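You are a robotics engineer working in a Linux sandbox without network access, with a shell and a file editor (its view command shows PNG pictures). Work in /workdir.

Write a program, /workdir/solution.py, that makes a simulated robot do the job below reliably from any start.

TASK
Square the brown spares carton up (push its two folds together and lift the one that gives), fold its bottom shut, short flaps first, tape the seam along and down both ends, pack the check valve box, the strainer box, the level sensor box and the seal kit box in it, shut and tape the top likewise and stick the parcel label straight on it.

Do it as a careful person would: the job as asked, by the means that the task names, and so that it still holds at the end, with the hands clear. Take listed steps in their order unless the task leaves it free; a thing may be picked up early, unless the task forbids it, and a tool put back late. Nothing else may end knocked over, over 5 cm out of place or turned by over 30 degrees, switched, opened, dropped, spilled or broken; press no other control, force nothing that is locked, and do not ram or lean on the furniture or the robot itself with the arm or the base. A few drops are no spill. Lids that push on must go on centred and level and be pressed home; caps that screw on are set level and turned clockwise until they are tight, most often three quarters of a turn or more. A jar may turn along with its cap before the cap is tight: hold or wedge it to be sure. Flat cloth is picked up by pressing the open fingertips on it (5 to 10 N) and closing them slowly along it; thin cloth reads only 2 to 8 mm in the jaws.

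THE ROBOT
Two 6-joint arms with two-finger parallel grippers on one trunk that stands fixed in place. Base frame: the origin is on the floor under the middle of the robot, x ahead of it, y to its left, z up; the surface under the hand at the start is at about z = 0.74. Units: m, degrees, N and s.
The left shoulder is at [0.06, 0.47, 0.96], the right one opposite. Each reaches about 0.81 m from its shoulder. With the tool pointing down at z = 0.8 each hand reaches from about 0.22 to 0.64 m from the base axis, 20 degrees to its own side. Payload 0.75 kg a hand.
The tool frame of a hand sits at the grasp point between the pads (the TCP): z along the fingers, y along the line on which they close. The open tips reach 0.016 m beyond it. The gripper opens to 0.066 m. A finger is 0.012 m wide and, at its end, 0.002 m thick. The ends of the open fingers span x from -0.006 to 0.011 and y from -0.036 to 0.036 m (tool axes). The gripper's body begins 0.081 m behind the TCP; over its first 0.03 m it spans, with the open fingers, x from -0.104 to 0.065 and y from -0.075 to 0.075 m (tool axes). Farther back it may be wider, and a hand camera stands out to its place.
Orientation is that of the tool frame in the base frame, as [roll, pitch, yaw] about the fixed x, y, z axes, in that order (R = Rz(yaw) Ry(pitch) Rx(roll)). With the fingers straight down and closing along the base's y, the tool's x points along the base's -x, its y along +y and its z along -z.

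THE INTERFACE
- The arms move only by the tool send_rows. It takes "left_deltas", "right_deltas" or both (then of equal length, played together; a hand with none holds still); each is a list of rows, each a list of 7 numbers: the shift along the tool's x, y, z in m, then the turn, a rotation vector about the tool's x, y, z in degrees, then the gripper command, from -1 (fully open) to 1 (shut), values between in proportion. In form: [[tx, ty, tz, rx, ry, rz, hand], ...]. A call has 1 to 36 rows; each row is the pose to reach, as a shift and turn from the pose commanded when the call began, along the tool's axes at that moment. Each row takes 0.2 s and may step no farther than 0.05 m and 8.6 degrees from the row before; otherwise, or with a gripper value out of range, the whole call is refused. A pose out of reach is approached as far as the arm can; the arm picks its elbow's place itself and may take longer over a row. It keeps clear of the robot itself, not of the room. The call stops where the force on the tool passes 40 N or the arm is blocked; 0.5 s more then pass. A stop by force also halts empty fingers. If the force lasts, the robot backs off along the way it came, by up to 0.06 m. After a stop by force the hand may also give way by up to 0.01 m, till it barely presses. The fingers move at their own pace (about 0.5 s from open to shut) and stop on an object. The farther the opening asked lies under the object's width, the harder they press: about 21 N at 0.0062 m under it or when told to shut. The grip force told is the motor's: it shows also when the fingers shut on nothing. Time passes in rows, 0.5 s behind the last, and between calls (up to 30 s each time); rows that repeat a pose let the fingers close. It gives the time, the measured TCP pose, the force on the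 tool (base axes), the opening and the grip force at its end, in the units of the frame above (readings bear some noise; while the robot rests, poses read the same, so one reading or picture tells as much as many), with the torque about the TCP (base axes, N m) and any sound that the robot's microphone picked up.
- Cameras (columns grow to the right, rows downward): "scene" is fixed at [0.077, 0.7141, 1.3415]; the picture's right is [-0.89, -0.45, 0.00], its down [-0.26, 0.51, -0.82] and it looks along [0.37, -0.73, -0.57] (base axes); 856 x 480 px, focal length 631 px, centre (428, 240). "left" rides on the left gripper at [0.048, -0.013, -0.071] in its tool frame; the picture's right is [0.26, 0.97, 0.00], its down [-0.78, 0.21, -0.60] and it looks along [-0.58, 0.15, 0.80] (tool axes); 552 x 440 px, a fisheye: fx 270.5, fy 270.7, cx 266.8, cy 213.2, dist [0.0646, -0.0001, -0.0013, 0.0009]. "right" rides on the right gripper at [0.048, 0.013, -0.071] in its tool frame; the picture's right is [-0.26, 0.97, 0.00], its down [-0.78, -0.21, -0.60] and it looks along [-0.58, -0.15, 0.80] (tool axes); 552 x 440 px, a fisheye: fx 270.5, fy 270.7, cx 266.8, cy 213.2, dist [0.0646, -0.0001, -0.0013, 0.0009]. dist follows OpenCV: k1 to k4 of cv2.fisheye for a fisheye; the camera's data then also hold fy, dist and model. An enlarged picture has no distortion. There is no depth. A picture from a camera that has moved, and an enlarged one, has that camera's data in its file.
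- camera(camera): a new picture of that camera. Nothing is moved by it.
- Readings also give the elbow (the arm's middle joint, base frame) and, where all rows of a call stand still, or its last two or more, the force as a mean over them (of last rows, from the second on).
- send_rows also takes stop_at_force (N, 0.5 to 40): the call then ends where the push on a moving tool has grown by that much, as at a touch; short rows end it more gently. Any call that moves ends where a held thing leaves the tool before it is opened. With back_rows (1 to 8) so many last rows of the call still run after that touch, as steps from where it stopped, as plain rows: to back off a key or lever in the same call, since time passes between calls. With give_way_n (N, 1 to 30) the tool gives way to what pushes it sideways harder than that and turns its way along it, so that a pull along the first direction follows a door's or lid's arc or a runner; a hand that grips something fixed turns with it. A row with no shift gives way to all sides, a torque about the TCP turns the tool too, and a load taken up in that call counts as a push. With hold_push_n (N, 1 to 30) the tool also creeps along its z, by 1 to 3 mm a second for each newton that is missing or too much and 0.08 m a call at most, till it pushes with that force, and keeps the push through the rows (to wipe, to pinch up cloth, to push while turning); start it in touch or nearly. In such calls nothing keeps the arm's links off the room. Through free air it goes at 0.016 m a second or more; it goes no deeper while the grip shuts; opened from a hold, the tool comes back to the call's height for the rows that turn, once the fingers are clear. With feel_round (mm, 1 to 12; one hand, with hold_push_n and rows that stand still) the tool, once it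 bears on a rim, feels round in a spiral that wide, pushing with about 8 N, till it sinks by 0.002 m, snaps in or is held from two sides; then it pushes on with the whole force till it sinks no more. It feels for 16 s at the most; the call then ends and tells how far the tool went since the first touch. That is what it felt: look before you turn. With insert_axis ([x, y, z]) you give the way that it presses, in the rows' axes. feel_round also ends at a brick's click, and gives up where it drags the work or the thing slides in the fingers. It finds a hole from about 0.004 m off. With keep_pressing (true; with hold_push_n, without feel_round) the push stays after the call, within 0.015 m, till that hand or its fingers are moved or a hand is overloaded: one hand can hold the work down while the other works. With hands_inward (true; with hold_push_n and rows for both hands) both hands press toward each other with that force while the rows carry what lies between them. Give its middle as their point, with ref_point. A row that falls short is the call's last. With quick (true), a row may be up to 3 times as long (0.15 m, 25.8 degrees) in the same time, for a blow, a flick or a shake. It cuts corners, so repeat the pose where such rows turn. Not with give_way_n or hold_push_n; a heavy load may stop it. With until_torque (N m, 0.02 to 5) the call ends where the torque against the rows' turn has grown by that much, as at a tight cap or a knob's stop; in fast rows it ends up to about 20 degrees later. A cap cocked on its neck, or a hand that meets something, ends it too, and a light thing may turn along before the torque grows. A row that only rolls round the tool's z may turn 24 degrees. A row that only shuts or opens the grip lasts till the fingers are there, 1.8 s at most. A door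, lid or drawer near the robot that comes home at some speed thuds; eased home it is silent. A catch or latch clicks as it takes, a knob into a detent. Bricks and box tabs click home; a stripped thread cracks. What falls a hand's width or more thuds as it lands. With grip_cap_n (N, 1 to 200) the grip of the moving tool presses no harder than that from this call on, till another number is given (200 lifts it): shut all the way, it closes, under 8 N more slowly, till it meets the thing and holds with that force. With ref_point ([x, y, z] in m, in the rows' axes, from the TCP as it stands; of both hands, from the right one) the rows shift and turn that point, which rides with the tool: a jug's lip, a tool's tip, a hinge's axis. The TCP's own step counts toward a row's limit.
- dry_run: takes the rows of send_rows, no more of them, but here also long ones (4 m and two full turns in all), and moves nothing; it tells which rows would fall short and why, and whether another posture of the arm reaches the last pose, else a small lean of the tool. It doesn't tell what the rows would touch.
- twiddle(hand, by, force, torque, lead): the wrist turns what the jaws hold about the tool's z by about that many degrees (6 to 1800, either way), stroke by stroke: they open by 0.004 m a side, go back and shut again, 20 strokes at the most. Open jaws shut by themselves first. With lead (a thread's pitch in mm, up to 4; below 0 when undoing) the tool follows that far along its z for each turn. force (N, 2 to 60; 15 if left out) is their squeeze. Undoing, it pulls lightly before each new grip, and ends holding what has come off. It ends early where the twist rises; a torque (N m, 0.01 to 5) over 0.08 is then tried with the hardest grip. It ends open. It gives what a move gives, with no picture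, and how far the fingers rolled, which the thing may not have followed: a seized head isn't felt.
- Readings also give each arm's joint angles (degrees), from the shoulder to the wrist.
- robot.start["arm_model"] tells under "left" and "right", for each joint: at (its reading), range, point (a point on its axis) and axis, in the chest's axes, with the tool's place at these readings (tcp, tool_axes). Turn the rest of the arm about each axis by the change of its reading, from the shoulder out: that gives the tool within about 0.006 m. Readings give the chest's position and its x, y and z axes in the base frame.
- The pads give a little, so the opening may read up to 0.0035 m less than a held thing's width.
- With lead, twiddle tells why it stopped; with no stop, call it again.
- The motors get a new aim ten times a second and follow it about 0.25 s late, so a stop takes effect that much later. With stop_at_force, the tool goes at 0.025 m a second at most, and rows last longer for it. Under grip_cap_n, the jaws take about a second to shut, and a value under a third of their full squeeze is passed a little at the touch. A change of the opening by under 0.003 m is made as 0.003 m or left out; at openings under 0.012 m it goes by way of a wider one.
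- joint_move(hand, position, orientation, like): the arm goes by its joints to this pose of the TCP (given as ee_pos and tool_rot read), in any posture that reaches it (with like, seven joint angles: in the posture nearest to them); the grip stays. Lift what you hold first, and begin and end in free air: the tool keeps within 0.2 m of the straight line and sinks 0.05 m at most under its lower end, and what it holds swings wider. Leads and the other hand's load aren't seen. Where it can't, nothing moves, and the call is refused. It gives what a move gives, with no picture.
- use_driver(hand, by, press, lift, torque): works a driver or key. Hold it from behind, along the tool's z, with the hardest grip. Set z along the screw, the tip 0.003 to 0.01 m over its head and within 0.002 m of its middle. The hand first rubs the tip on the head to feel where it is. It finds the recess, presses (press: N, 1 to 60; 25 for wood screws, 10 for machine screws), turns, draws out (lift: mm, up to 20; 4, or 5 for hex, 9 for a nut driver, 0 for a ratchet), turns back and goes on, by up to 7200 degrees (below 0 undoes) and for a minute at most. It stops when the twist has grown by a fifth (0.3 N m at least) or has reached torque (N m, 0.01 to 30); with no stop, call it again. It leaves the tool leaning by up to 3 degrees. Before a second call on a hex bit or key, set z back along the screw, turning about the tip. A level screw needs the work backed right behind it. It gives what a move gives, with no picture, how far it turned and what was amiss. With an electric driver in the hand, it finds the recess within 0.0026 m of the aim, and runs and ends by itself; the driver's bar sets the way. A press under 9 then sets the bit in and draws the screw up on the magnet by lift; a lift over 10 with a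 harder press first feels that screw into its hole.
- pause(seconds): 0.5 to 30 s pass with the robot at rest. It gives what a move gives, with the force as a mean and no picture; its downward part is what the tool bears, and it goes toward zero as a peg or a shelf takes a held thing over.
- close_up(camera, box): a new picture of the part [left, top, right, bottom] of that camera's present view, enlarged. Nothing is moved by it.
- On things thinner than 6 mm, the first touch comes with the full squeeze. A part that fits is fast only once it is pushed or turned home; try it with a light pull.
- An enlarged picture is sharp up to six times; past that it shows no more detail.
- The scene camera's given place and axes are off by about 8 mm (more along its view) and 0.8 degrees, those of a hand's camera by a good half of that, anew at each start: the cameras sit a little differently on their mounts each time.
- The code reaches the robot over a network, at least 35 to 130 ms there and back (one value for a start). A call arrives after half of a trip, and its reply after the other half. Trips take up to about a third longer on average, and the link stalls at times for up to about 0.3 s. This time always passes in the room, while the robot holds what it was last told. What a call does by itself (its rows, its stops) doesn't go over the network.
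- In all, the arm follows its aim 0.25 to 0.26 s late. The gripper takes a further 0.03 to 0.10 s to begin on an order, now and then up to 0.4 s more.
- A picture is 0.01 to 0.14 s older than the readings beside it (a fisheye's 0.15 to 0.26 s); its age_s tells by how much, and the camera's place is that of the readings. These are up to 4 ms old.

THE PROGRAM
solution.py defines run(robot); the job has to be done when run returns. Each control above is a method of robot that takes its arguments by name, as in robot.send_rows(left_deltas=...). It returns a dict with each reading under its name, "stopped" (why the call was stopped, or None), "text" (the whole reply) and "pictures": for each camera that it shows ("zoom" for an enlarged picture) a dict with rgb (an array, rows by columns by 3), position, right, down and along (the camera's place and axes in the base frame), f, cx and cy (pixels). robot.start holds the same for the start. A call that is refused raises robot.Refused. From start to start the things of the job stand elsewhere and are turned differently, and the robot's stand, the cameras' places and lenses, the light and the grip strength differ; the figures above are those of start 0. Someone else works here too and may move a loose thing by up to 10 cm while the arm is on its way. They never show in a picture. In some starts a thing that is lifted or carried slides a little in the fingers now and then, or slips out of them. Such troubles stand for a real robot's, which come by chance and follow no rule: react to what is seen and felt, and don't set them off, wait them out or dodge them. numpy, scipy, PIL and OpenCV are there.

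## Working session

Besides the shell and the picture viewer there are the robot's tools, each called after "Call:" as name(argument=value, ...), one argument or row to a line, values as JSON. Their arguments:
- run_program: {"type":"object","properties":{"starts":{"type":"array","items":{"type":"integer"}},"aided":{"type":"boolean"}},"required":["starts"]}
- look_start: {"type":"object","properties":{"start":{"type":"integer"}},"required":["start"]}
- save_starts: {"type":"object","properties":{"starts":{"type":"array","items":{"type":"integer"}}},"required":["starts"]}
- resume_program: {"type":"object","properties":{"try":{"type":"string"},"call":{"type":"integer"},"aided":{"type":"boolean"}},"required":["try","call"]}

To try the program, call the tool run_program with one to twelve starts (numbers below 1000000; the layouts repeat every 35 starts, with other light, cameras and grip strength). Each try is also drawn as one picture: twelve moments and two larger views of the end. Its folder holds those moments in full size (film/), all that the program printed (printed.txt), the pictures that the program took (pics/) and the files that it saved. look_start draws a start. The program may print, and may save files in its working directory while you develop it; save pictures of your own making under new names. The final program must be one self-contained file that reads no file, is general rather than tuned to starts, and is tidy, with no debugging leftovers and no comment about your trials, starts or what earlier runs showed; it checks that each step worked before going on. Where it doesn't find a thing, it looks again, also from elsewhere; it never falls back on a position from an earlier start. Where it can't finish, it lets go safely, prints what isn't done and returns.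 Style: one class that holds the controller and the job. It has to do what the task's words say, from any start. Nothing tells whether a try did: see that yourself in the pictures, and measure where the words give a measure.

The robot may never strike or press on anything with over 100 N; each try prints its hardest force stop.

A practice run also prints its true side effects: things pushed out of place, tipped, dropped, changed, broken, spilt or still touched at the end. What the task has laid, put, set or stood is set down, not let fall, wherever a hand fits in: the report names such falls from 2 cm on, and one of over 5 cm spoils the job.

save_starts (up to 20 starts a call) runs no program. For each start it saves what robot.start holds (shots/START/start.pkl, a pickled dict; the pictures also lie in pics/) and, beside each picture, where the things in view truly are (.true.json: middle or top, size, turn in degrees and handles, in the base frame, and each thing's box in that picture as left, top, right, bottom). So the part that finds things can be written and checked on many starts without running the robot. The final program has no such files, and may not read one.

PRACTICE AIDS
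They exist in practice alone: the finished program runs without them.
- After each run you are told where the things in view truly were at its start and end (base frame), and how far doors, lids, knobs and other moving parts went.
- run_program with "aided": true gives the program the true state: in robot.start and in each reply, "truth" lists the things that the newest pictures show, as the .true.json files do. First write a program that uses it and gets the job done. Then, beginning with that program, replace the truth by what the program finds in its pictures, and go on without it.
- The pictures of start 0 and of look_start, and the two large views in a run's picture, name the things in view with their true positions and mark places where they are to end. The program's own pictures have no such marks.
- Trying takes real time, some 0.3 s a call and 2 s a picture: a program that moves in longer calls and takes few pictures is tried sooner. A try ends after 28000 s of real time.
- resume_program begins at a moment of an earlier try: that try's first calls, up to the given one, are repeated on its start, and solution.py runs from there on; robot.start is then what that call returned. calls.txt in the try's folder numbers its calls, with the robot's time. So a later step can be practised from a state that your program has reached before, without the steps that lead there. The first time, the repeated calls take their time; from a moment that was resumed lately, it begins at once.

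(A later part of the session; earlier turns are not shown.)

```bash
cd /workdir && cat src/70_job.py src/20_motion.py
```

```text
    # ---- the job

    def side_up(self):
        shape, *values = self.forms["carton"]
        return min(SHUT, key=lambda side: abs(SHUT[side] - values[0])) if shape is standing_shape else None

    def flaps(self, side):
        """How far the near, the far and the short flaps of a side were last seen to be folded in."""
        if self.side_up() != side:
            raise Trouble(f"the carton does not stand with its {side} up")
        return self.forms["carton"][3:]

    def is_flat(self):
        shape, *values = self.forms["carton"]
        return shape is flat_shape or shape is tube_shape and values[0] < 14

    def open_tube(self):
        if self.is_flat():
            self.note("carton", self.carton, (flat_shape,))
            self.plan_places()
            self.clear_boxes()
            for _ in range(2):
                if apart(self.carton, self.flat_place) > 0.01:
                    self.slide_flat()
        self.square_up()

    def is_square(self):
        self.inspect("carton", *SIDE)
        return self.forms["carton"][0] is tube_shape and 82 - 2 * self.tries < self.forms["carton"][1] < 104

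    def stand_tube_up(self):
        if self.tries and not self.is_square():
            self.open_tube()
            if not self.is_square():
                raise Trouble("the carton does not stay square")
        self.stand_up("bottom")

    def stands(self, side):
        self.inspect("carton", *SIDE)
        return self.side_up() == side

    def shorts_are_in(self, side):
        self.inspect("carton", *SIDE)
        return self.flaps(side)[2] > 76

    def shut_and_tape(self, side):
        longs = self.flaps(side)[:2]
        if self.tries:
            self.retrieve_gun()
        if self.tries and max(longs) < 30:
            self.fold_short_flaps(side)
        if min(longs) < 80:
            self.fold_long_flaps(side, self.tape_places[side])
        else:
            self.straddle_seam(side)
            self.press_seam(side)
        self.inspect("carton", "right")
        if min(self.flaps(side)[:2]) < 80:
            raise Trouble("the long flaps are not held down")
        self.take_gun()
        self.tape_seam(side)
        self.put_gun()

    def is_wide_open(self):
        self.inspect("carton", *SIDE)
        return max(self.flaps("top")[:2]) < -28

    def pack_boxes(self):
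        self.fetch_carton()
        self.park("right")
        for name in BOXES:
            if name in self.things:
                self.pack(name)

    def is_packed(self):
        """Looks for the boxes in the carton, and on the table for any that may not be there."""
        views = self.inspect("carton", *SIDE)
        doubtful = [name for name in BOXES if name in self.things or not self.in_carton(name, views)]
        around = self.overview(SIDE) if doubtful else []
        for name in doubtful:
            if not self.recognise(name, around, anywhere=True) and self.in_carton(name, views):
                self.things.pop(name, None)
                self.blocks.pop(name, None)
        return not self.things.keys() & BOXES

    def steps(self):
        """What each step is for, how it is done and how it is checked."""

        def closing(side):
            return [(f"fold the {side}'s short flaps", partial(self.fold_short_flaps, side), partial(self.shorts_are_in, side)),
                    (f"shut and tape the {side}", partial(self.shut_and_tape, side), partial(self.is_taped, side))]

        return [("find the things", self.survey, lambda: "unknown" not in self.blocks),
                ("square the carton up", self.open_tube, self.is_square),
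                ("stand it bottom up", self.stand_tube_up, partial(self.stands, "bottom")),
                *closing("bottom"),
                ("put the tape gun aside", self.retrieve_gun, self.gun_is_back),
                ("lay the carton on its side", self.lay_down, partial(self.stands, None)),
                ("stand it upright", partial(self.stand_up, "top"), partial(self.stands, "top")),
                ("open it wide", self.splay_long_flaps, self.is_wide_open),
                ("pack the boxes", self.pack_boxes, self.is_packed),
                *closing("top"),
                ("stick the label on", self.stick_label, self.is_labelled),
                ("put the tape gun back", self.retrieve_gun, self.gun_is_back)]

    def let_go(self):
        """After a trouble: takes the hands clear, and sets down what they still hold."""
        for hand in ("right", "left"):
            name = self.holding[hand]
            if name in MODELS and self.opening(hand) < 0.008:
                self.note(name, on_table(*place_of(self.where(hand) @ inv(self.held[hand])), MODELS[name][1]))
                self.unload(hand)
                self.may_have_toppled(name)
            with suppress(Trouble, self.robot.Refused):
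                if not self.holding[hand] and self.gap[hand] < 0.01:
                    self.jaws(**{hand: min(JAW, self.opening(hand) + 0.012)})
                self.withdraw(hand)
        for hand, put in (("right", self.put_gun), ("left", self.put_box)):
            with suppress(Trouble, self.robot.Refused):
                if self.holding[hand] in MODELS:
                    put()

    def attempt(self, step, check):
        """Does a step till it is seen to have worked, and tells whether it did."""
        for self.tries in range(TRIES):
            for action in (step, check):
                try:
                    if action() and action is check:
                        return True
                except (Trouble, self.robot.Refused) as trouble:
                    print(f"Trouble: {trouble}.")
                    self.let_go()
        return False

    def work(self):
        steps = self.steps()
        while steps and self.attempt(*steps[0][1:]):
            del steps[0]
        if steps:
            self.let_go()
        for hand in SIDE:
            with suppress(Trouble, self.robot.Refused):
                self.park(hand)
        print("Not done: " + ", ".join(step[0] for step in steps) + "." if steps else "All steps are done.")
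# ---------------------------------------- the hands' poses at the carton

CHISEL = {"left": (0, 0, TIP), "right": (0, -JAW / 2, TIP)}


def chisel(hand, x, z, tilt=41):
    """A fingertip at a fold of the lying carton: the left jaws are shut, of the open right ones the lower is used."""
    return tool_at((x, 0, z), leaning(tilt, OWN_END[hand]) @ rz(OWN_END[hand]), CHISEL[hand])


def heel(angle, rise=0.0):
    """The other finger of the right hand alone on top of the lying tube, whose end walls stand at an angle."""
    place = (JAW - LONG / 2 - WIDE * cos(angle), 0, WIDE * sin(angle) - 0.007 + rise)
    return tool_at(place, chisel("right", 0, 0, -12)[:3, :3], (0, JAW / 2, TIP))


def spindle(hand, out, angle=0.0, toward=0):
    """Fingertips on an end wall, for a roll about x: the shut left ones are a pivot, the open right ones turn."""
    axes = leaning(55, toward) if hand == "left" else rx(angle) @ leaning(90, 180, "under")
    return tool_at((SIDE[hand] * out, 0, 0), axes, (0, 0, TIP))


def flap_grip(hand, shut, angle, back=0.0, tilt=60):
    """The jaws astride the end of a long flap that is folded in by an angle: the near flap for the left hand."""
    s = SIDE[hand]
    flap = pose((0, s * 0.073, shut - 0.0025), rx(s * angle))
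    return flap @ tool_at((s * 0.096, 0, 0.048), leaning(tilt, OWN_END[hand], "over"), (0, 0, back))


def descent(grip):
    """The way of a hand down to a grip, from where its camera sees the thing."""
    return [grip @ pose((0, 0, -0.09)), shifted(grip, UP * 0.06), grip]


def sweep(hand, tools):
    """Points of the hand in all of these poses, with the left jaws shut and the right ones open."""
    return np.vstack([carry(tool, hand_points(JAW * (hand == "right"))) for tool in tools])


# --------------------------------------------------------------- the robot

class CartonPacker:
    """The controller of both arms, and the job."""

    def __init__(self, robot):
        self.robot = robot
        self.reading = robot.start
        self.heard = []
        self.errors = {hand: ERRORS.copy() for hand in SIDE}
        self.mount = {hand: inv(self.read_pose(hand)) @ camera_pose(robot.start["pictures"][hand]) for hand in SIDE}
        self.table_tint = {}
        self.load = {hand: None for hand in SIDE}
        self.cargo = {hand: np.zeros((0, 3)) for hand in SIDE}
        self.gap = {hand: JAW for hand in SIDE}
        self.push = {hand: np.zeros(3) for hand in SIDE}
        self.tip = {hand: np.zeros(3) for hand in SIDE}
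        self.command = {hand: self.read_pose(hand) for hand in SIDE}
        self.goal = {hand: self.joints(hand) for hand in SIDE}
        self.drag = {hand: np.zeros(6) for hand in SIDE}
        self.trim = {hand: np.zeros(6) for hand in SIDE}
        self.adrift = {hand: True for hand in SIDE}
        self.blocks = {"table": [block(pose(), (0, -2, 0), (2, 2, TABLE))],
                       "stand": [block(pose(), (-1, -0.7, 0), (0.18, 0.7, PLATE))]}
        self.gun_home = self.gun_spot = None
        self.things, self.forms = {}, {name: model[:1] for name, model in MODELS.items()}
        self.mishaps = {name: [] for name in MODELS}
        self.holding, self.held = dict.fromkeys(SIDE), dict.fromkeys(SIDE)
        self.tries = 0

    # ---- readings

    def call(self, name, **arguments):
        reply = getattr(self.robot, name)(**arguments)
        self.reading = {**self.reading, **reply}
        self.heard += str(reply.get("heard", "")).replace(",", " ").split()
        return reply

    def read_pose(self, hand):
        axes = Rotation.from_euler("xyz", self.reading[hand + "_tool_rot"], degrees=True)
        return pose(self.reading[hand + "_ee_pos"], axes.as_matrix())

    def read_joints(self, hand):
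        return np.delete(np.array(self.reading[hand + "_joint angles"], float), 2)

    def joint_error(self, hand, q):
        return self.errors[hand][:6] + self.errors[hand][6:12] * weight_torques(hand, q, self.load[hand])

    def joints(self, hand):
        """The true joint angles, as far as the calibration knows them."""
        q = self.read_joints(hand)
        return q + self.joint_error(hand, q)

    def where(self, hand):
        return forward(hand, self.joints(hand))

    def aimed(self, hand):
        return forward(hand, self.goal[hand])

    def opening(self, hand):
        return self.reading[hand + "_opening"]

    def lag(self, *hands):
        """How far the tools are held back from their aims, at most."""
        return max(np.linalg.norm((self.where(hand) - self.aimed(hand))[:3, 3]) for hand in hands)

    def hold(self, hand, name, held, points):
        """Notes what a hand holds: held is the tool's pose in the thing's frame, and points are its outline."""
        self.holding[hand], self.held[hand], self.cargo[hand] = name, held, carry(inv(held), points)
        self.blocks.pop(name, None)

    def unload(self, hand):
        self.holding[hand], self.load[hand], self.tip[hand], self.cargo[hand] = None, None, np.zeros(3), np.zeros((0, 3))

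    # ---- motion

    def command_for(self, hand, q, drag, push=(0, 0, 0)):
        """The pose to ask for, so that the joints come to rest at q despite sag, friction and a push."""
        torques = weight_torques(hand, q, self.load[hand])
        sag = vec(0, 0.21, 0.08, 0.6, 0.25, 0) * torques
        friction = vec(0.13, 0.5 + 0.06 * torques[1], 0.25, 0.1, 0.15, 0.15)
        asked = q - self.joint_error(hand, q) - sag + friction * drag + self.trim[hand]
        asked += GIVE * push_torques(hand, q, push, self.tip[hand])
        asked[2] = max(asked[2], 19)
        return forward(hand, asked)

    def anchor(self, hand, q):
        """Goes to nearby joint angles by the joints, in free air. This makes the commanded pose known again."""
        self.trim[hand], self.drag[hand] = np.zeros(6), np.zeros(6)
        target = self.command_for(hand, q, 0)
        angles = Rotation.from_matrix(target[:3, :3]).as_euler("xyz", degrees=True)
        try:
            reply = self.call("joint_move", hand=hand, position=target[:3, 3].tolist(), orientation=angles.tolist(),
                              like=np.insert(q, 2, 0).tolist())
        except self.robot.Refused:
            return
        self.command[hand], self.goal[hand], self.adrift[hand] = target, q, bool(reply["stopped"])

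    def follow(self, paths, gaps=None, pushes=None, rest=0):
        """Plays joint paths of one or both arms together.

        gaps are the jaws' openings: one value, or a list spread over the path.
        pushes are forces to exert; they build up along the path and then stay.
        """
        moving = max(len(path) for path in paths.values())
        steps = [{} for _ in range(moving + rest)]
        for hand, path in paths.items():
            q, drag = self.goal[hand], self.drag[hand]
            gap = np.atleast_1d((gaps or {}).get(hand, self.gap[hand]))
            push = np.asarray((pushes or {}).get(hand, self.push[hand]), float)
            for i, step in enumerate(steps):
                goal, share = path[min(i, len(path) - 1)], min((i + 1) / moving, 1)
                drag = np.clip(drag + (goal - q) / 0.4, -1, 1)
                force = self.push[hand] + (push - self.push[hand]) * share
                step[hand] = (self.command_for(hand, goal, drag, force), goal, drag, force,
                              np.interp(share, np.linspace(0, 1, len(gap)), gap))
                q = goal
        stops = 0
        while steps:
            steps = self.bridged(steps)
            stopped = self.send(steps[:36])
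            if not stopped:
                steps = steps[36:]
                continue
            stops += 1
            if stops > 1 or "force" not in stopped and "reach" not in stopped:
                raise Trouble(stopped)
            misses = [sum(np.abs(step[hand][1] - self.goal[hand]).sum() for hand in step) for step in steps[:36]]
            steps = steps[int(np.argmin(misses)) + 2 * ("reach" in stopped):]
            steps[:6] = self.bridged(steps[:6], 0.004, 1.5) if steps else []

    def bridged(self, steps, shift=0.045, twist=8.2):
        """The steps, with more of them wherever one would be too long."""
        hands, out = list(steps[0]), []
        last = {hand: self.command[hand] for hand in hands}
        for step in steps:
            between = spread([[last[hand], step[hand][0]] for hand in hands], shift, twist)
            out += [{hand: (poses[i], *step[hand][1:]) for hand, poses in zip(hands, between)}
                    for i in range(len(between[0]))]
            last = {hand: step[hand][0] for hand in hands}
        return out

    def send(self, steps):
        """Sends one call of rows and tells why it stopped, if it did."""
        rows = {}
        for hand in steps[0]:
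            moves = [(inv(self.command[hand]) @ step[hand][0], 1 - 2 * step[hand][4] / JAW) for step in steps]
            rows[hand + "_deltas"] = [[*map(float, (*move[:3, 3], *turn_of(move), np.clip(grip, -1, 1)))]
                                      for move, grip in moves]
        reply = self.call("send_rows", **rows)
        stopped = reply["stopped"] or next((key for key in reply if "out of reach" in key), None)
        for hand, step in steps[-1].items():
            self.command[hand], self.goal[hand], self.drag[hand], self.push[hand], self.gap[hand] = step
        for hand in SIDE:
            if stopped and (hand in steps[0] or hand in stopped):
                self.goal[hand], self.adrift[hand], self.push[hand] = self.joints(hand), True, np.zeros(3)
                self.command[hand] = self.read_pose(hand) if reply["stopped"] else self.command_for(
                    hand, self.goal[hand], self.drag[hand])
        return stopped

    def glide(self, left=None, right=None, step=0.02, twist=6.0, rest=1, **options):
        """Moves the tools along straight lines through the given poses."""
        ways = {hand: way if isinstance(way, list) else [way]
                for hand, way in (("left", left), ("right", right)) if way is not None}
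        legs = max(len(way) for way in ways.values())
        ways = {hand: [self.aimed(hand)] + (way + [way[-1]] * legs)[:legs] for hand, way in ways.items()}
        for finer in (1, 4):
            poses = dict(zip(ways, spread(list(ways.values()), step / finer, twist / finer)))
            paths = {hand: trace(hand, self.goal[hand], poses[hand]) for hand in ways}
            if all(paths.values()):
                return self.follow(paths, rest=rest, **options)
        hand = next(hand for hand in ways if not paths[hand])
        raise Trouble(f"the {hand} hand cannot reach {poses[hand][-1][:3, 3].round(3)}")

    def settle(self, *hands, within=0.002, rounds=3):
        """Trims the command till the tools stand where they are aimed."""
        for _ in range(rounds):
            off = [hand for hand in hands if self.lag(hand) > within]
            if not off:
                break
            for hand in off:
                self.trim[hand] = np.clip(self.trim[hand] + 0.8 * (self.goal[hand] - self.joints(hand)), -1.5, 1.5)
            self.follow({hand: [self.goal[hand]] for hand in off}, rest=1)

    def jaws(self, left=None, right=None):
        gaps = {hand: gap for hand, gap in (("left", left), ("right", right)) if gap is not None}
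        self.follow({hand: [self.goal[hand]] for hand in gaps}, gaps, rest=3)

    # ---- free travel

    def obstacles(self, without=()):
        return [one for name, some in self.blocks.items() if name not in without for one in some]

    def body(self, hand, q, gap=JAW):
        """Points of the hand, of what it holds and of the forearm, and the thickness round each."""
        tool, _, places = links(hand, q)
        points = np.vstack([carry(tool, np.vstack([hand_points(gap), self.cargo[hand]])),
                            np.linspace(places[2], places[3], 7)])
        return points, 0.04 * (np.arange(len(points)) >= len(points) - 7)

    def room(self, hand, q, without=(), gap=JAW):
        """The free space between an arm and each obstacle, the other arm last."""
        points, thick = self.body(hand, q, gap)
        space = (distances(self.obstacles(without), points) - thick).min(1)
        others, thicker = self.body(OTHER[hand], self.goal[OTHER[hand]])
        return np.append(space, (cdist(points, others) - thick[:, None] - thicker).min() - 0.02)

    def route(self, hand, goal):
        """Joint waypoints to the goal that keep clear of all obstacles, and if possible soon leave the near ones."""
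        start, lever = self.goal[hand], vec(10, 10, 8, 4, 4, 3) / 1000
        ends, known = [(q, self.room(hand, q) - 0.003) for q in (start, goal)], {}

        def clear(q, gain):
            need = np.min([room + gain * max(0, np.abs(q - end) @ lever - 0.05) for end, room in ends], 0)
            return (self.room(hand, q) >= np.minimum(need, 0.03)).all()

        def free(a, b, gain):
            key = (*a, *b, gain)
            if key not in known:
                shares = np.linspace(0, 1, 3 + int(np.abs(b - a) @ lever / 0.04))[1:]
                known[key] = all(clear(a + (b - a) * share, gain) for share in shares[np.argsort(np.abs(shares - 0.5))])
            return known[key]

        def exits(q):
            tool = forward(hand, q)
            moves = [UP * 0.06, UP * 0.13, UP * 0.22, -tool[:3, 2] * 0.06, UP * 0.07 - tool[:3, 2] * 0.1]
            found = [inverse(hand, shifted(tool, move), q) for move in moves]
            found += [q - vec(0, more, 0, 0, 0, 0) for more in (15, 30, 50)]
            return [q] + [p for p in found if p is not None and abs(p[3] - q[3]) < 60 and p[1] > -70]

        ways = [[start, a, b, goal] for a in exits(start) for b in exits(goal)]
        ways.sort(key=lambda way: (np.abs(np.diff(way, axis=0)) @ lever).sum())
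        chance, options = np.random.default_rng(0), [(way, gain) for gain in (0.2, 0) for way in ways]
        for way in [ways[i] for i in chance.integers(len(ways), size=400)]:
            middle = (way[1] + way[2]) / 2 + chance.normal(size=6) * (20, 15, 20, 15, 25, 15) - (0, 20, 0, 0, 0, 0)
            options.append((way[:2] + [np.clip(middle, LOW + (10, 35, 45, 10, 10, 10), HIGH - 20)] + way[2:], 0))
        for way, gain in options:
            legs = [(a, b) for a, b in zip(way, way[1:]) if a is not b]
            if all(free(a, b, gain) for a, b in legs):
                return [b for _, b in legs]
        raise Trouble(f"the {hand} arm finds no free way")

    def travel(self, hand, goal, gap=None):
        """Moves an arm through free air to joint angles. Rows cannot lead it past a straight wrist; joint moves do."""
        if self.adrift[hand]:
            self.anchor(hand, self.joints(hand))
        self.trim[hand], path = np.zeros(6), [self.goal[hand]]
        for end in self.route(hand, goal):
            probes = [forward(hand, q) for q in np.linspace(path[-1], end, 13)]
            moves = [inv(a) @ b for a, b in zip(probes, probes[1:])]
            count = 12 * max(max(np.linalg.norm(m[:3, 3]) / 0.035, np.linalg.norm(turn_of(m)) / 7) for m in moves)
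            count = int(np.ceil(max(count, np.abs(end - path[-1]).max() / 10, 1)))
            path += list(np.linspace(path[-1], end, count + 1)[1:])
        options = {"gaps": None if gap is None else {hand: gap}, "pushes": {hand: np.zeros(3)}, "rest": 1}
        for straight, steps in groupby(zip(path, path[1:]), lambda step: min(abs(q[4]) for q in step) < 7):
            part = [q for _, q in steps]
            if straight:
                for q in part[::-4][::-1]:
                    self.anchor(hand, q)
            else:
                self.follow({hand: part}, **options)
        if self.adrift[hand]:
            self.anchor(hand, self.joints(hand))
        if straight or (self.goal[hand] != goal).any():
            self.follow({hand: [goal]}, **options)

    def effort(self, hand, path, without, gap=JAW):
        """How awkward a joint path is: near limits, or near things that are not being worked on."""
        blocks, bodies = self.obstacles(without), [self.body(hand, q, gap) for q in path[::-max(3, len(path) // 12)]]
        spaces = np.array([distances(blocks, points) - thick for points, thick in bodies])
        return strain(path) + np.maximum(0.012 - spaces, 0).sum((1, 2)).max() / 0.01 + max(0, -spaces.min()) / 0.001

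    def easiest(self, hand, ways, costs=None, without=("carton",), gap=JAW):
        """The cost and number of the easiest way, and the joint angles to begin it with."""
        costs = costs or [0] * len(ways)
        options = [(self.effort(hand, path, without, gap) + np.abs(path[0] - self.goal[hand]).sum() / 400 + costs[i],
                    i, path[0]) for i, way in enumerate(ways) for path in postures(hand, way)]
        return min(options, key=lambda option: option[0], default=(np.inf, None, None))

    def approach(self, hand, *ways, gap=None, **options):
        """Goes to the start of the easiest way, in a posture that can follow it. Tells which way that is."""
        _, which, first = self.easiest(hand, ways, gap=self.gap[hand] if gap is None else gap, **options)
        if first is None:
            raise Trouble(f"the {hand} hand cannot work at {ways[0][-1][:3, 3].round(3)}")
        self.travel(hand, first, gap)
        return which

    def line_up(self, name, tool, stations, gaps, styles=({},)):
        """Brings hands to the first station of a move on a thing, each in the style and roll that suit it best.

        tool(hand, *station, **style) gives a pose; the result is that function with the choices made.
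        """
        options, chosen = [(style, roll) for style in styles for roll in ROLLS], {}

        def approach():
            if len(gaps) == 1:
                self.park(OTHER[next(iter(gaps))])
            for hand, gap in gaps.items():
                ways = [[tool(hand, *station, **style) @ roll for station in stations] for style, roll in options]
                costs = [styles.index(style) / 6 for style, _ in options]
                chosen[hand] = options[self.approach(hand, *ways, gap=gap, costs=costs, without=(name,))]

        self.close_in(name, gaps, approach)
        return lambda hand, *station: tool(hand, *station, **chosen[hand][0]) @ chosen[hand][1]

    def both(self, tool, stations, hands=SIDE, **options):
        self.glide(**{hand: [tool(hand, *station) for station in stations] for hand in hands}, **options)

    def back_off(self, hand, by):
        self.glide(**{hand: shifted(self.aimed(hand), by)}, step=0.012, pushes={hand: np.zeros(3)})

    def withdraw(self, hand):
        """Takes a hand back along its fingers, and then up till it is clear of everything."""
        self.back_off(hand, UP * 0.015 - self.aimed(hand)[:3, 2] * (0 if self.holding[hand] else 0.04))
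        for _ in range(6):
            if self.room(hand, self.goal[hand], ("stand",))[:-1].min() < 0.015:
                self.back_off(hand, UP * 0.035 + unit(SHOULDER[hand] - self.aimed(hand)[:3, 3]) * 0.008)

    def park(self, hand):
        if np.abs(self.goal[hand] - PARKED).max() > 1:
            self.travel(hand, PARKED)
```

```bash
cd /workdir && cat src/50_carton.py
```

```text
    # ---- squaring and turning the carton

    def slide_flat(self):
        """Slides the flat carton to its place under two fingertips, or under one where the left hand cannot help."""
        goal, spots = self.flat_place, {"left": 0.085, "right": -0.17}

        def finger(hand, z, share=0.0, tilt=30, swing=0):
            axes = leaning(tilt, OWN_END[hand] + SIDE[hand] * swing)
            return blend(self.carton, goal, share) @ tool_at((spots[hand], 0.03 * (len(spots) - 1), z), axes, (0, 0, TIP))

        sliding = [(0.009, share) for share in np.linspace(0, 1, 5)]
        stations = [(0.1,), *sliding, (0.07, 1)]
        styles = [{"tilt": tilt, "swing": swing} for tilt in (25, 40, 52) for swing in (0, 35, -30)]
        ways = [[finger("left", *station, **style) @ roll for station in stations] for style in styles for roll in ROLLS]
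        if self.easiest("left", ways, gap=0)[0] > 6 and np.linalg.norm((self.carton - goal)[:2, 3]) > 0.04:
            spots, middle = {"right": -0.075}, (-0.075, 0, 0)
            goal = shifted(self.carton, carry(goal, middle) - carry(self.carton, middle))
        finger = self.line_up("carton", finger, stations, dict.fromkeys(spots, 0), styles)
        self.both(finger, [(0.025,)], spots)
        self.settle(*spots)
        self.both(finger, sliding[:1], spots, step=0.003, pushes=dict.fromkeys(spots, -UP * 4))
        self.both(finger, sliding[1:], spots, step=0.007, twist=2)
        self.both(finger, [(0.02, 1), (0.07, 1)], spots, step=0.01, pushes=dict.fromkeys(spots, np.zeros(3)))
        self.note("carton", goal)

    def square_up(self):
        """Pushes the folds together, lifts the right one and bends the tube past square so that it stays open."""
        table = dict.fromkeys(SIDE, 0.0)

        def left(x, z):
            return self.carton @ chisel("left", x, table["left"] + z)

        def arc(angle, reach, tilt=41, rise=0.0):
            x, z = -LONG / 2 - reach * cos(angle), 0.0035 + reach * sin(angle)
            return self.carton @ chisel("right", x, table["right"] + z + rise, tilt)

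        def over(angles):
            return [self.carton @ heel(angle, table["right"]) for angle in angles]

        def tips():
            return [carry(inv(self.carton) @ self.where(hand), CHISEL[hand]) for hand in SIDE]

        def span():
            return np.linalg.norm(np.subtract(*tips()))

        def approach():
            self.approach("left", [left(0.135, 0.12), left(0.107, 0), left(0.27, 0.15)], gap=0)
            self.approach("right", [arc(first, 0.175, rise=0.11), *(arc(angle, WIDE) for angle in np.linspace(first, 90, 4)),
                                    *over((90, 132))], gap=JAW)

        first = 2 if self.is_flat() else min(90, self.forms["carton"][1] - 4)
        self.close_in("carton", SIDE, approach)
        if first < 10 and apart(self.carton, self.flat_place) > 0.05:
            raise Trouble("the carton is not where there is room to square it")
        self.glide(left(0.13, 0.02), arc(first, 0.172, rise=0.012))
        self.settle(*SIDE)
        if first < 10:
            self.glide(left(0.13, -0.004), arc(0, 0.172, rise=-0.0075), step=0.003, rest=2, pushes=dict.fromkeys(SIDE, -UP * 2))
            table = {hand: tip[2] for hand, tip in zip(SIDE, tips())}
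            self.glide(left(0.13, 0.02), arc(first, 0.172, rise=0.012), step=0.006, pushes=dict.fromkeys(SIDE, np.zeros(3)))
            self.settle(*(hand for hand in SIDE if self.adrift[hand]))
        wanted = rise = (0, 0.002, -0.0015, 0.001, 0.003)[self.tries % 5]
        for _ in range(3):
            self.glide(left(0.122, 0.001), arc(first, 0.164, rise=rise), step=0.005, pushes={"left": -UP})
            self.glide(left(0.106, 0.001), arc(first, 0.14, rise=rise), step=0.004)
            miss = carry(inv(self.carton) @ arc(first, 0.147, rise=wanted), CHISEL["right"])[2] - tips()[1][2]
            if abs(miss) < 0.001 or first > 10:
                break
            rise += 0.8 * miss
        shut = span()
        self.glide(right=[arc(angle, 0.135 + angle / 6000, rise=rise) for angle in np.arange(first, max(first, 34) + 1, 2)])
        if first < 10 and span() > shut - 0.009:
            self.glide(right=[arc(20, 0.148), arc(first, 0.148), arc(first, 0.17)], step=0.006)
            raise Trouble("the carton's folds did not give")
        self.glide(right=[arc(angle, 0.143 if angle < 61 else 0.146) for angle in np.linspace(max(first, 36), 90, 14)])
        self.glide(right=arc(90, 0.147, 5))
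        self.glide(right=over([90]), step=0.003, twist=2)
        self.expect_carton(self.carton, lying("bottom"), [lying("bottom", 55), lying("bottom", 25), (flat_shape,)])
        self.glide(left=[left(0.135, 0.004), left(0.16, 0.1), left(0.27, 0.15)], step=0.015, pushes={"left": np.zeros(3)})
        bend = [tool for angle, tool in zip(range(92, 141, 4), over(range(92, 141, 4)))
                if angle < 133 or stretch("right", tool) < 0.585]
        self.glide(right=bend, step=0.01, rest=2)
        self.call("pause", seconds=8)
        self.glide(right=bend[::-1] + over([90]), step=0.01)
        self.back_off("right", UP * 0.045)

    def check_hold(self):
        if np.linalg.norm(np.subtract(*(carry(self.where(hand), (0, 0, TIP)) for hand in SIDE))) < LONG - 0.012:
            raise Trouble("the carton slipped from between the hands")

    def lay_down(self):
        """Squeezes the end walls between both hands, and rolls the carton till its open end faces the robot."""
        self.flaps("bottom")
        goal, (across, height) = self.bench @ pose((0, -0.035, 0)), AXLE
        level, lift = WIDE / 2 + across + 0.002, np.hypot(height, WIDE / 2 + across) + 0.02

        def tip(hand, out, z, share=0.0, toward=0):
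            axis = blend(self.carton @ pose((0, across, 0)), goal, share)
            return shifted(axis, UP * z) @ spindle(hand, out, 90 * share, toward)

        def squeeze(frame, force):
            return {hand: -SIDE[hand] * force * frame[:3, 0] for hand in SIDE}

        held = END - 0.002
        turning = [(held, lift, share) for share in np.linspace(0, 1, 7)]
        stations = [(0.15, height + 0.03), (0.14, height), *turning, (held, level, 1), (0.15, level, 1)]
        tip = self.line_up("carton", tip, stations, {"left": 0, "right": JAW}, [{"toward": way} for way in (0, -20, 20)])
        self.mishaps["carton"] = [lying("top")]
        self.both(tip, stations[1:2])
        self.settle(*SIDE)
        self.both(tip, [(END + 0.004, height)], step=0.005)
        self.both(tip, [(held, height)], step=0.001, pushes=squeeze(self.carton, 6))
        self.both(tip, turning[:1], step=0.008)
        self.check_hold()
        self.both(tip, turning[1:], step=0.01, twist=5, pushes=squeeze(goal, 6))
        self.check_hold()
        self.both(tip, [(held, level, 1)], step=0.008)
        self.both(tip, [(END + 0.004, level, 1)], step=0.001, pushes=squeeze(goal, 0))
        self.expect_carton(goal, lying("top"), [self.forms["carton"]])
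        self.both(tip, stations[-1:], step=0.008)

    def stand_up(self, side):
        """Pinches the upper flap of the lying carton, swings that end up and sets the carton down on the bench."""
        far = np.linalg.norm((self.carton[:3, 3] - SHOULDER["left"])[:2]) > 0.66
        along, out, first = 0.06 if far else 0.025, HALF_TUBE - 0.018, 25

        def pinch(hand, roll=first, rise=None, back=0.0, tilt=35):
            _, shear, foot = self.forms["carton"]
            start = self.carton @ pose((along - WIDE * cos(shear), out, 0))
            share, height = 0, WIDE * sin(shear) + 0.016
            if rise is not None:
                share, height = min(roll / 90, 1) ** 1.5, (foot + out) * sin(roll) + WIDE * abs(cos(roll)) + rise
            spot = blend(start, self.bench @ pose((along, -WIDE / 2, 0)), share)
            return spot @ tool_at(UP * height, rx(roll - 90) @ leaning(tilt, 0, "over"), (0, 0, back))

        if self.forms["carton"][0] is not tube_shape:
            raise Trouble("the carton does not lie on its side")
        if self.tries > 1:
            with suppress(Trouble):
                self.fetch_carton()
        swing = [(roll, 0.03) for roll in np.linspace(first, 90, 8)]
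        stations = [(first, None, 0.09), (), *swing, (90, 0), (90, 0, 0.08)]
        pinch = self.line_up("carton", pinch, stations, {"left": JAW}, [{"tilt": tilt + 8 * far} for tilt in (35, 42, 25)])
        self.glide(left=pinch("left", first, None, 0.045))
        self.settle("left")
        self.glide(left=pinch("left"), step=0.008)
        self.jaws(left=0)
        self.mishaps["carton"] = [standing(side)]
        self.glide(left=[pinch("left", *station) for station in swing], step=0.01, twist=4)
        self.glide(left=pinch("left", 90, 0.003), step=0.004, rest=2)
        self.jaws(left=0.03)
        away = pinch("left", 90, 0, 0.08)
        self.expect_carton(self.bench, standing(side), [self.forms["carton"]])
        self.glide(left=away, step=0.012)

    def fetch_carton(self):
        """Drags the carton back to its place by a flap, if it has strayed."""
        goal = self.bench if self.side_up() else self.flat_place

        def pinch(hand, back, way=0.0, flap=1, tilt=30):
            if self.side_up():
                _, shut, _, *angles = self.forms["carton"]
                edge = pose((0, flap * 0.073, shut - 0.0025), rx(flap * angles[flap < 0])) @ pose(UP * (FLAP - 0.018))
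            else:
                shear = self.forms["carton"][1]
                edge = pose((-WIDE * cos(shear), HALF_TUBE - 0.018, WIDE * sin(shear) + 0.016), rx(-65))
            grip = tool_at((SIDE[hand] * 0.03, 0, 0), leaning(tilt, OWN_END[hand], "over"), (0, 0, back))
            return blend(self.carton, goal, way) @ edge @ grip

        for _ in range(3):
            flaps = [s for s, angle in zip((1, -1), self.forms["carton"][3:] or [0]) if angle < 30]
            if not flaps or apart(self.carton, goal) < (0.03 if self.tries else 0.06):
                return
            hand = min(SIDE, key=lambda hand: np.linalg.norm(self.carton[:3, 3] - SHOULDER[hand]))
            moving = [(0, way) for way in np.linspace(0, 1, 5)]
            styles = [{"flap": flap, "tilt": tilt} for tilt in (30, 45, 10) for flap in flaps]
            grip = self.line_up("carton", pinch, [(0.08,), *moving, (0.07, 1)], {hand: JAW}, styles)
            self.both(grip, [(0.04,)], [hand])
            self.settle(hand)
            self.both(grip, [(0,)], [hand], step=0.008)
            self.jaws(**{hand: 0})
            self.both(grip, moving, [hand], step=0.008, twist=2.5)
            self.settle(hand, within=0.003)
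            self.jaws(**{hand: 0.04})
            self.both(grip, [(0.07, 1)], [hand], step=0.012)
            self.note("carton", goal)
            self.inspect("carton", *SIDE)

    # ---- flaps

    def splay_long_flaps(self):
        """Bends both long top flaps outward, to make room for a hand."""
        self.fetch_carton()
        hinge = SHUT["top"] - 0.0025

        def finger(hand, angle, off=0.004, out=0.056):
            s = SIDE[hand]
            place = (0, s * (0.073 + out * sin(angle) - off * cos(angle)), hinge + out * cos(angle) + off * sin(angle))
            return self.carton @ tool_at(place, leaning(36, OWN_END[hand], "under"), (0, 0, TIP))

        bend = [(angle,) for angle in range(0, 76, 5)]
        finger = self.line_up("carton", finger, [(0, 0.02, 0.13), *bend[::3]], dict.fromkeys(SIDE, 0))
        self.both(finger, [(0, 0.02)], step=0.012)
        self.settle(*SIDE)
        self.both(finger, bend[:4], step=0.005, pushes=dict.fromkeys(SIDE, -UP * 3))
        self.both(finger, bend[4:], step=0.008)
        self.call("pause", seconds=10)
        self.both(finger, [*bend[:3:-2], (15, 0.015, 0.07), (5, 0.02, 0.13)], pushes=dict.fromkeys(SIDE, np.zeros(3)))
        self.expect_carton(self.carton, standing("top", -42, -42), [standing("top", *pair) for pair in ((-10, -55), (-55, -10))])

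    def fold_short_flaps(self, side):
        """Bends both short flaps far in, so that they stay about level when let go."""
        self.fetch_carton()
        hinge = SHUT[side] - 0.006

        def straddle(hand, angle, off=0.002):
            axes = leaning(np.interp(angle, (0, 60, 100, 150), (50, 45, 33, 20)), OWN_END[hand])
            out = np.interp(angle, (20, 60), (0.06, 0.045))
            x, z = LONG / 2 - out * sin(angle) + off * cos(angle), hinge + out * cos(angle) + off * sin(angle)
            return self.carton @ tool_at((SIDE[hand] * x, 0, z), axes, (0, 0.034 * np.sign(axes[2, 1]), TIP))

        bend = [(angle,) for angle in range(2, 147, 4)]
        straddle = self.line_up("carton", straddle, [(0, 0.05), *bend[::4]], dict.fromkeys(SIDE, JAW))
        self.both(straddle, [(0, 0.015)])
        self.settle(*SIDE)
        self.both(straddle, bend[:18])
        self.both(straddle, bend[18:], pushes={hand: -2 * UP + 1.5 * s * self.carton[:3, 0] for hand, s in SIDE.items()})
        self.settle(*SIDE)
        self.call("pause", seconds=28)
        self.trim = {hand: np.zeros(6) for hand in SIDE}
        self.both(straddle, [*bend[:12:-3], (40, 0.035)], pushes=dict.fromkeys(SIDE, np.zeros(3)))
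        form = self.forms["carton"]
        self.expect_carton(self.carton, (*form[:5], 86), [(*form[:5], 45), form])

    def fold_long_flaps(self, side, goal):
        """Pinches and folds both long flaps, takes the carton to the goal and leaves the left hand holding them down."""
        self.fetch_carton()
        shut, last = SHUT[side], 71

        def pinch(hand, share, back=0.0, way=0.0, rise=0.0, tilt=60):
            first = self.forms["carton"][3 + (hand == "right")]
            return blend(self.carton, goal, way) @ flap_grip(hand, shut + rise, first + (last - first) * share, back, tilt)

        def gives(stations):
            with suppress(Trouble):
                self.both(pinch, stations, twist=5)
                return self.lag(*SIDE) < 0.02

        folding = [(share, 0, 0, -0.002) for share in np.linspace(0, 1, 16)]
        moving = [(1, 0, way, 0) for way in np.linspace(0, 1, 5)]
        styles = [{"tilt": tilt} for tilt in (60, 68, 52, 76, 44)]
        pinch = self.line_up("carton", pinch, [(0, 0.08), *folding[::3], *moving], dict.fromkeys(SIDE, 0.05), styles)
        self.settle(*SIDE)
        self.both(pinch, [(0,)], step=0.01)
        self.settle(*SIDE)
        self.jaws(0, 0)
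        self.mishaps["carton"] = [standing(side, *pair, 85) for pair in ((-5, -5), (30, 30), (35, 5), (5, 35))]
        for stations in (folding[:7], folding[7:10], folding[10:12], folding[12:]):
            if not gives(stations):
                slack = np.interp(-5, (np.mean(self.forms["carton"][3:5]), last), (0, 1))
                gives([(share,) for share in np.linspace(max(stations[0][0], slack), slack, 6)])
                self.jaws(0.04, 0.04)
                self.both(pinch, [(slack, 0.08)], step=0.012)
                self.note("carton", self.carton, self.mishaps["carton"][0])
                raise Trouble("the long flaps jam")
        self.both(pinch, moving, step=0.008, twist=3)
        self.settle(*SIDE, within=0.003)
        self.note("carton", goal)
        self.blocks["carton"] = [block(goal, (-END, -0.08, 0), (END, 0.08, shut + 0.055))]
        self.mishaps["carton"] = [standing(side, 50, 50, 88)]
        self.call("pause", seconds=10)
        eased = np.interp(41, (self.forms["carton"][3], last), (0, 1))
        with suppress(Trouble):
            self.glide(left=[pinch("left", share, 0, 1) for share in np.linspace(0.97, eased, 6)], twist=5)
        self.jaws(left=0.025)
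        self.glide(left=pinch("left", eased, 0.06, 1), step=0.015)
        self.straddle_seam(side)
        self.jaws(right=0.012)
        self.glide(right=[pinch("right", 0.95, 0.05, 1), pinch("right", 0.95, 0.09, 1, 0.04)], step=0.012)
        self.press_seam(side)

    def clamp(self, side, y, z):
        return self.carton @ tool_at((0.07, y, SHUT[side] + z), leaning(45, 0, "under"), (0.006, 0, TIP))

    def straddle_seam(self, side):
        """Sets one fingertip of the left hand on each long flap."""
        clamp = partial(self.clamp, side)
        self.approach("left", [clamp(0.012, 0.085), clamp(0, 0)], gap=JAW)
        self.glide(left=clamp(0.012, 0.055))
        self.settle("left")
        self.glide(left=[clamp(0.012, 0.038), clamp(0.005, 0.027), clamp(0, 0.017)], step=0.006, rest=2,
                   gaps={"left": [JAW, JAW, 0.055]}, pushes={"left": -UP * 6})

    def press_seam(self, side):
        self.glide(left=self.clamp(side, 0, 0), step=0.004, rest=2, gaps={"left": [0.055, 0.046]}, pushes={"left": -UP * 17})
        self.expect_carton(self.carton, standing(side, 90, 90, 90), [standing(side, 50, 50, 88)])
```

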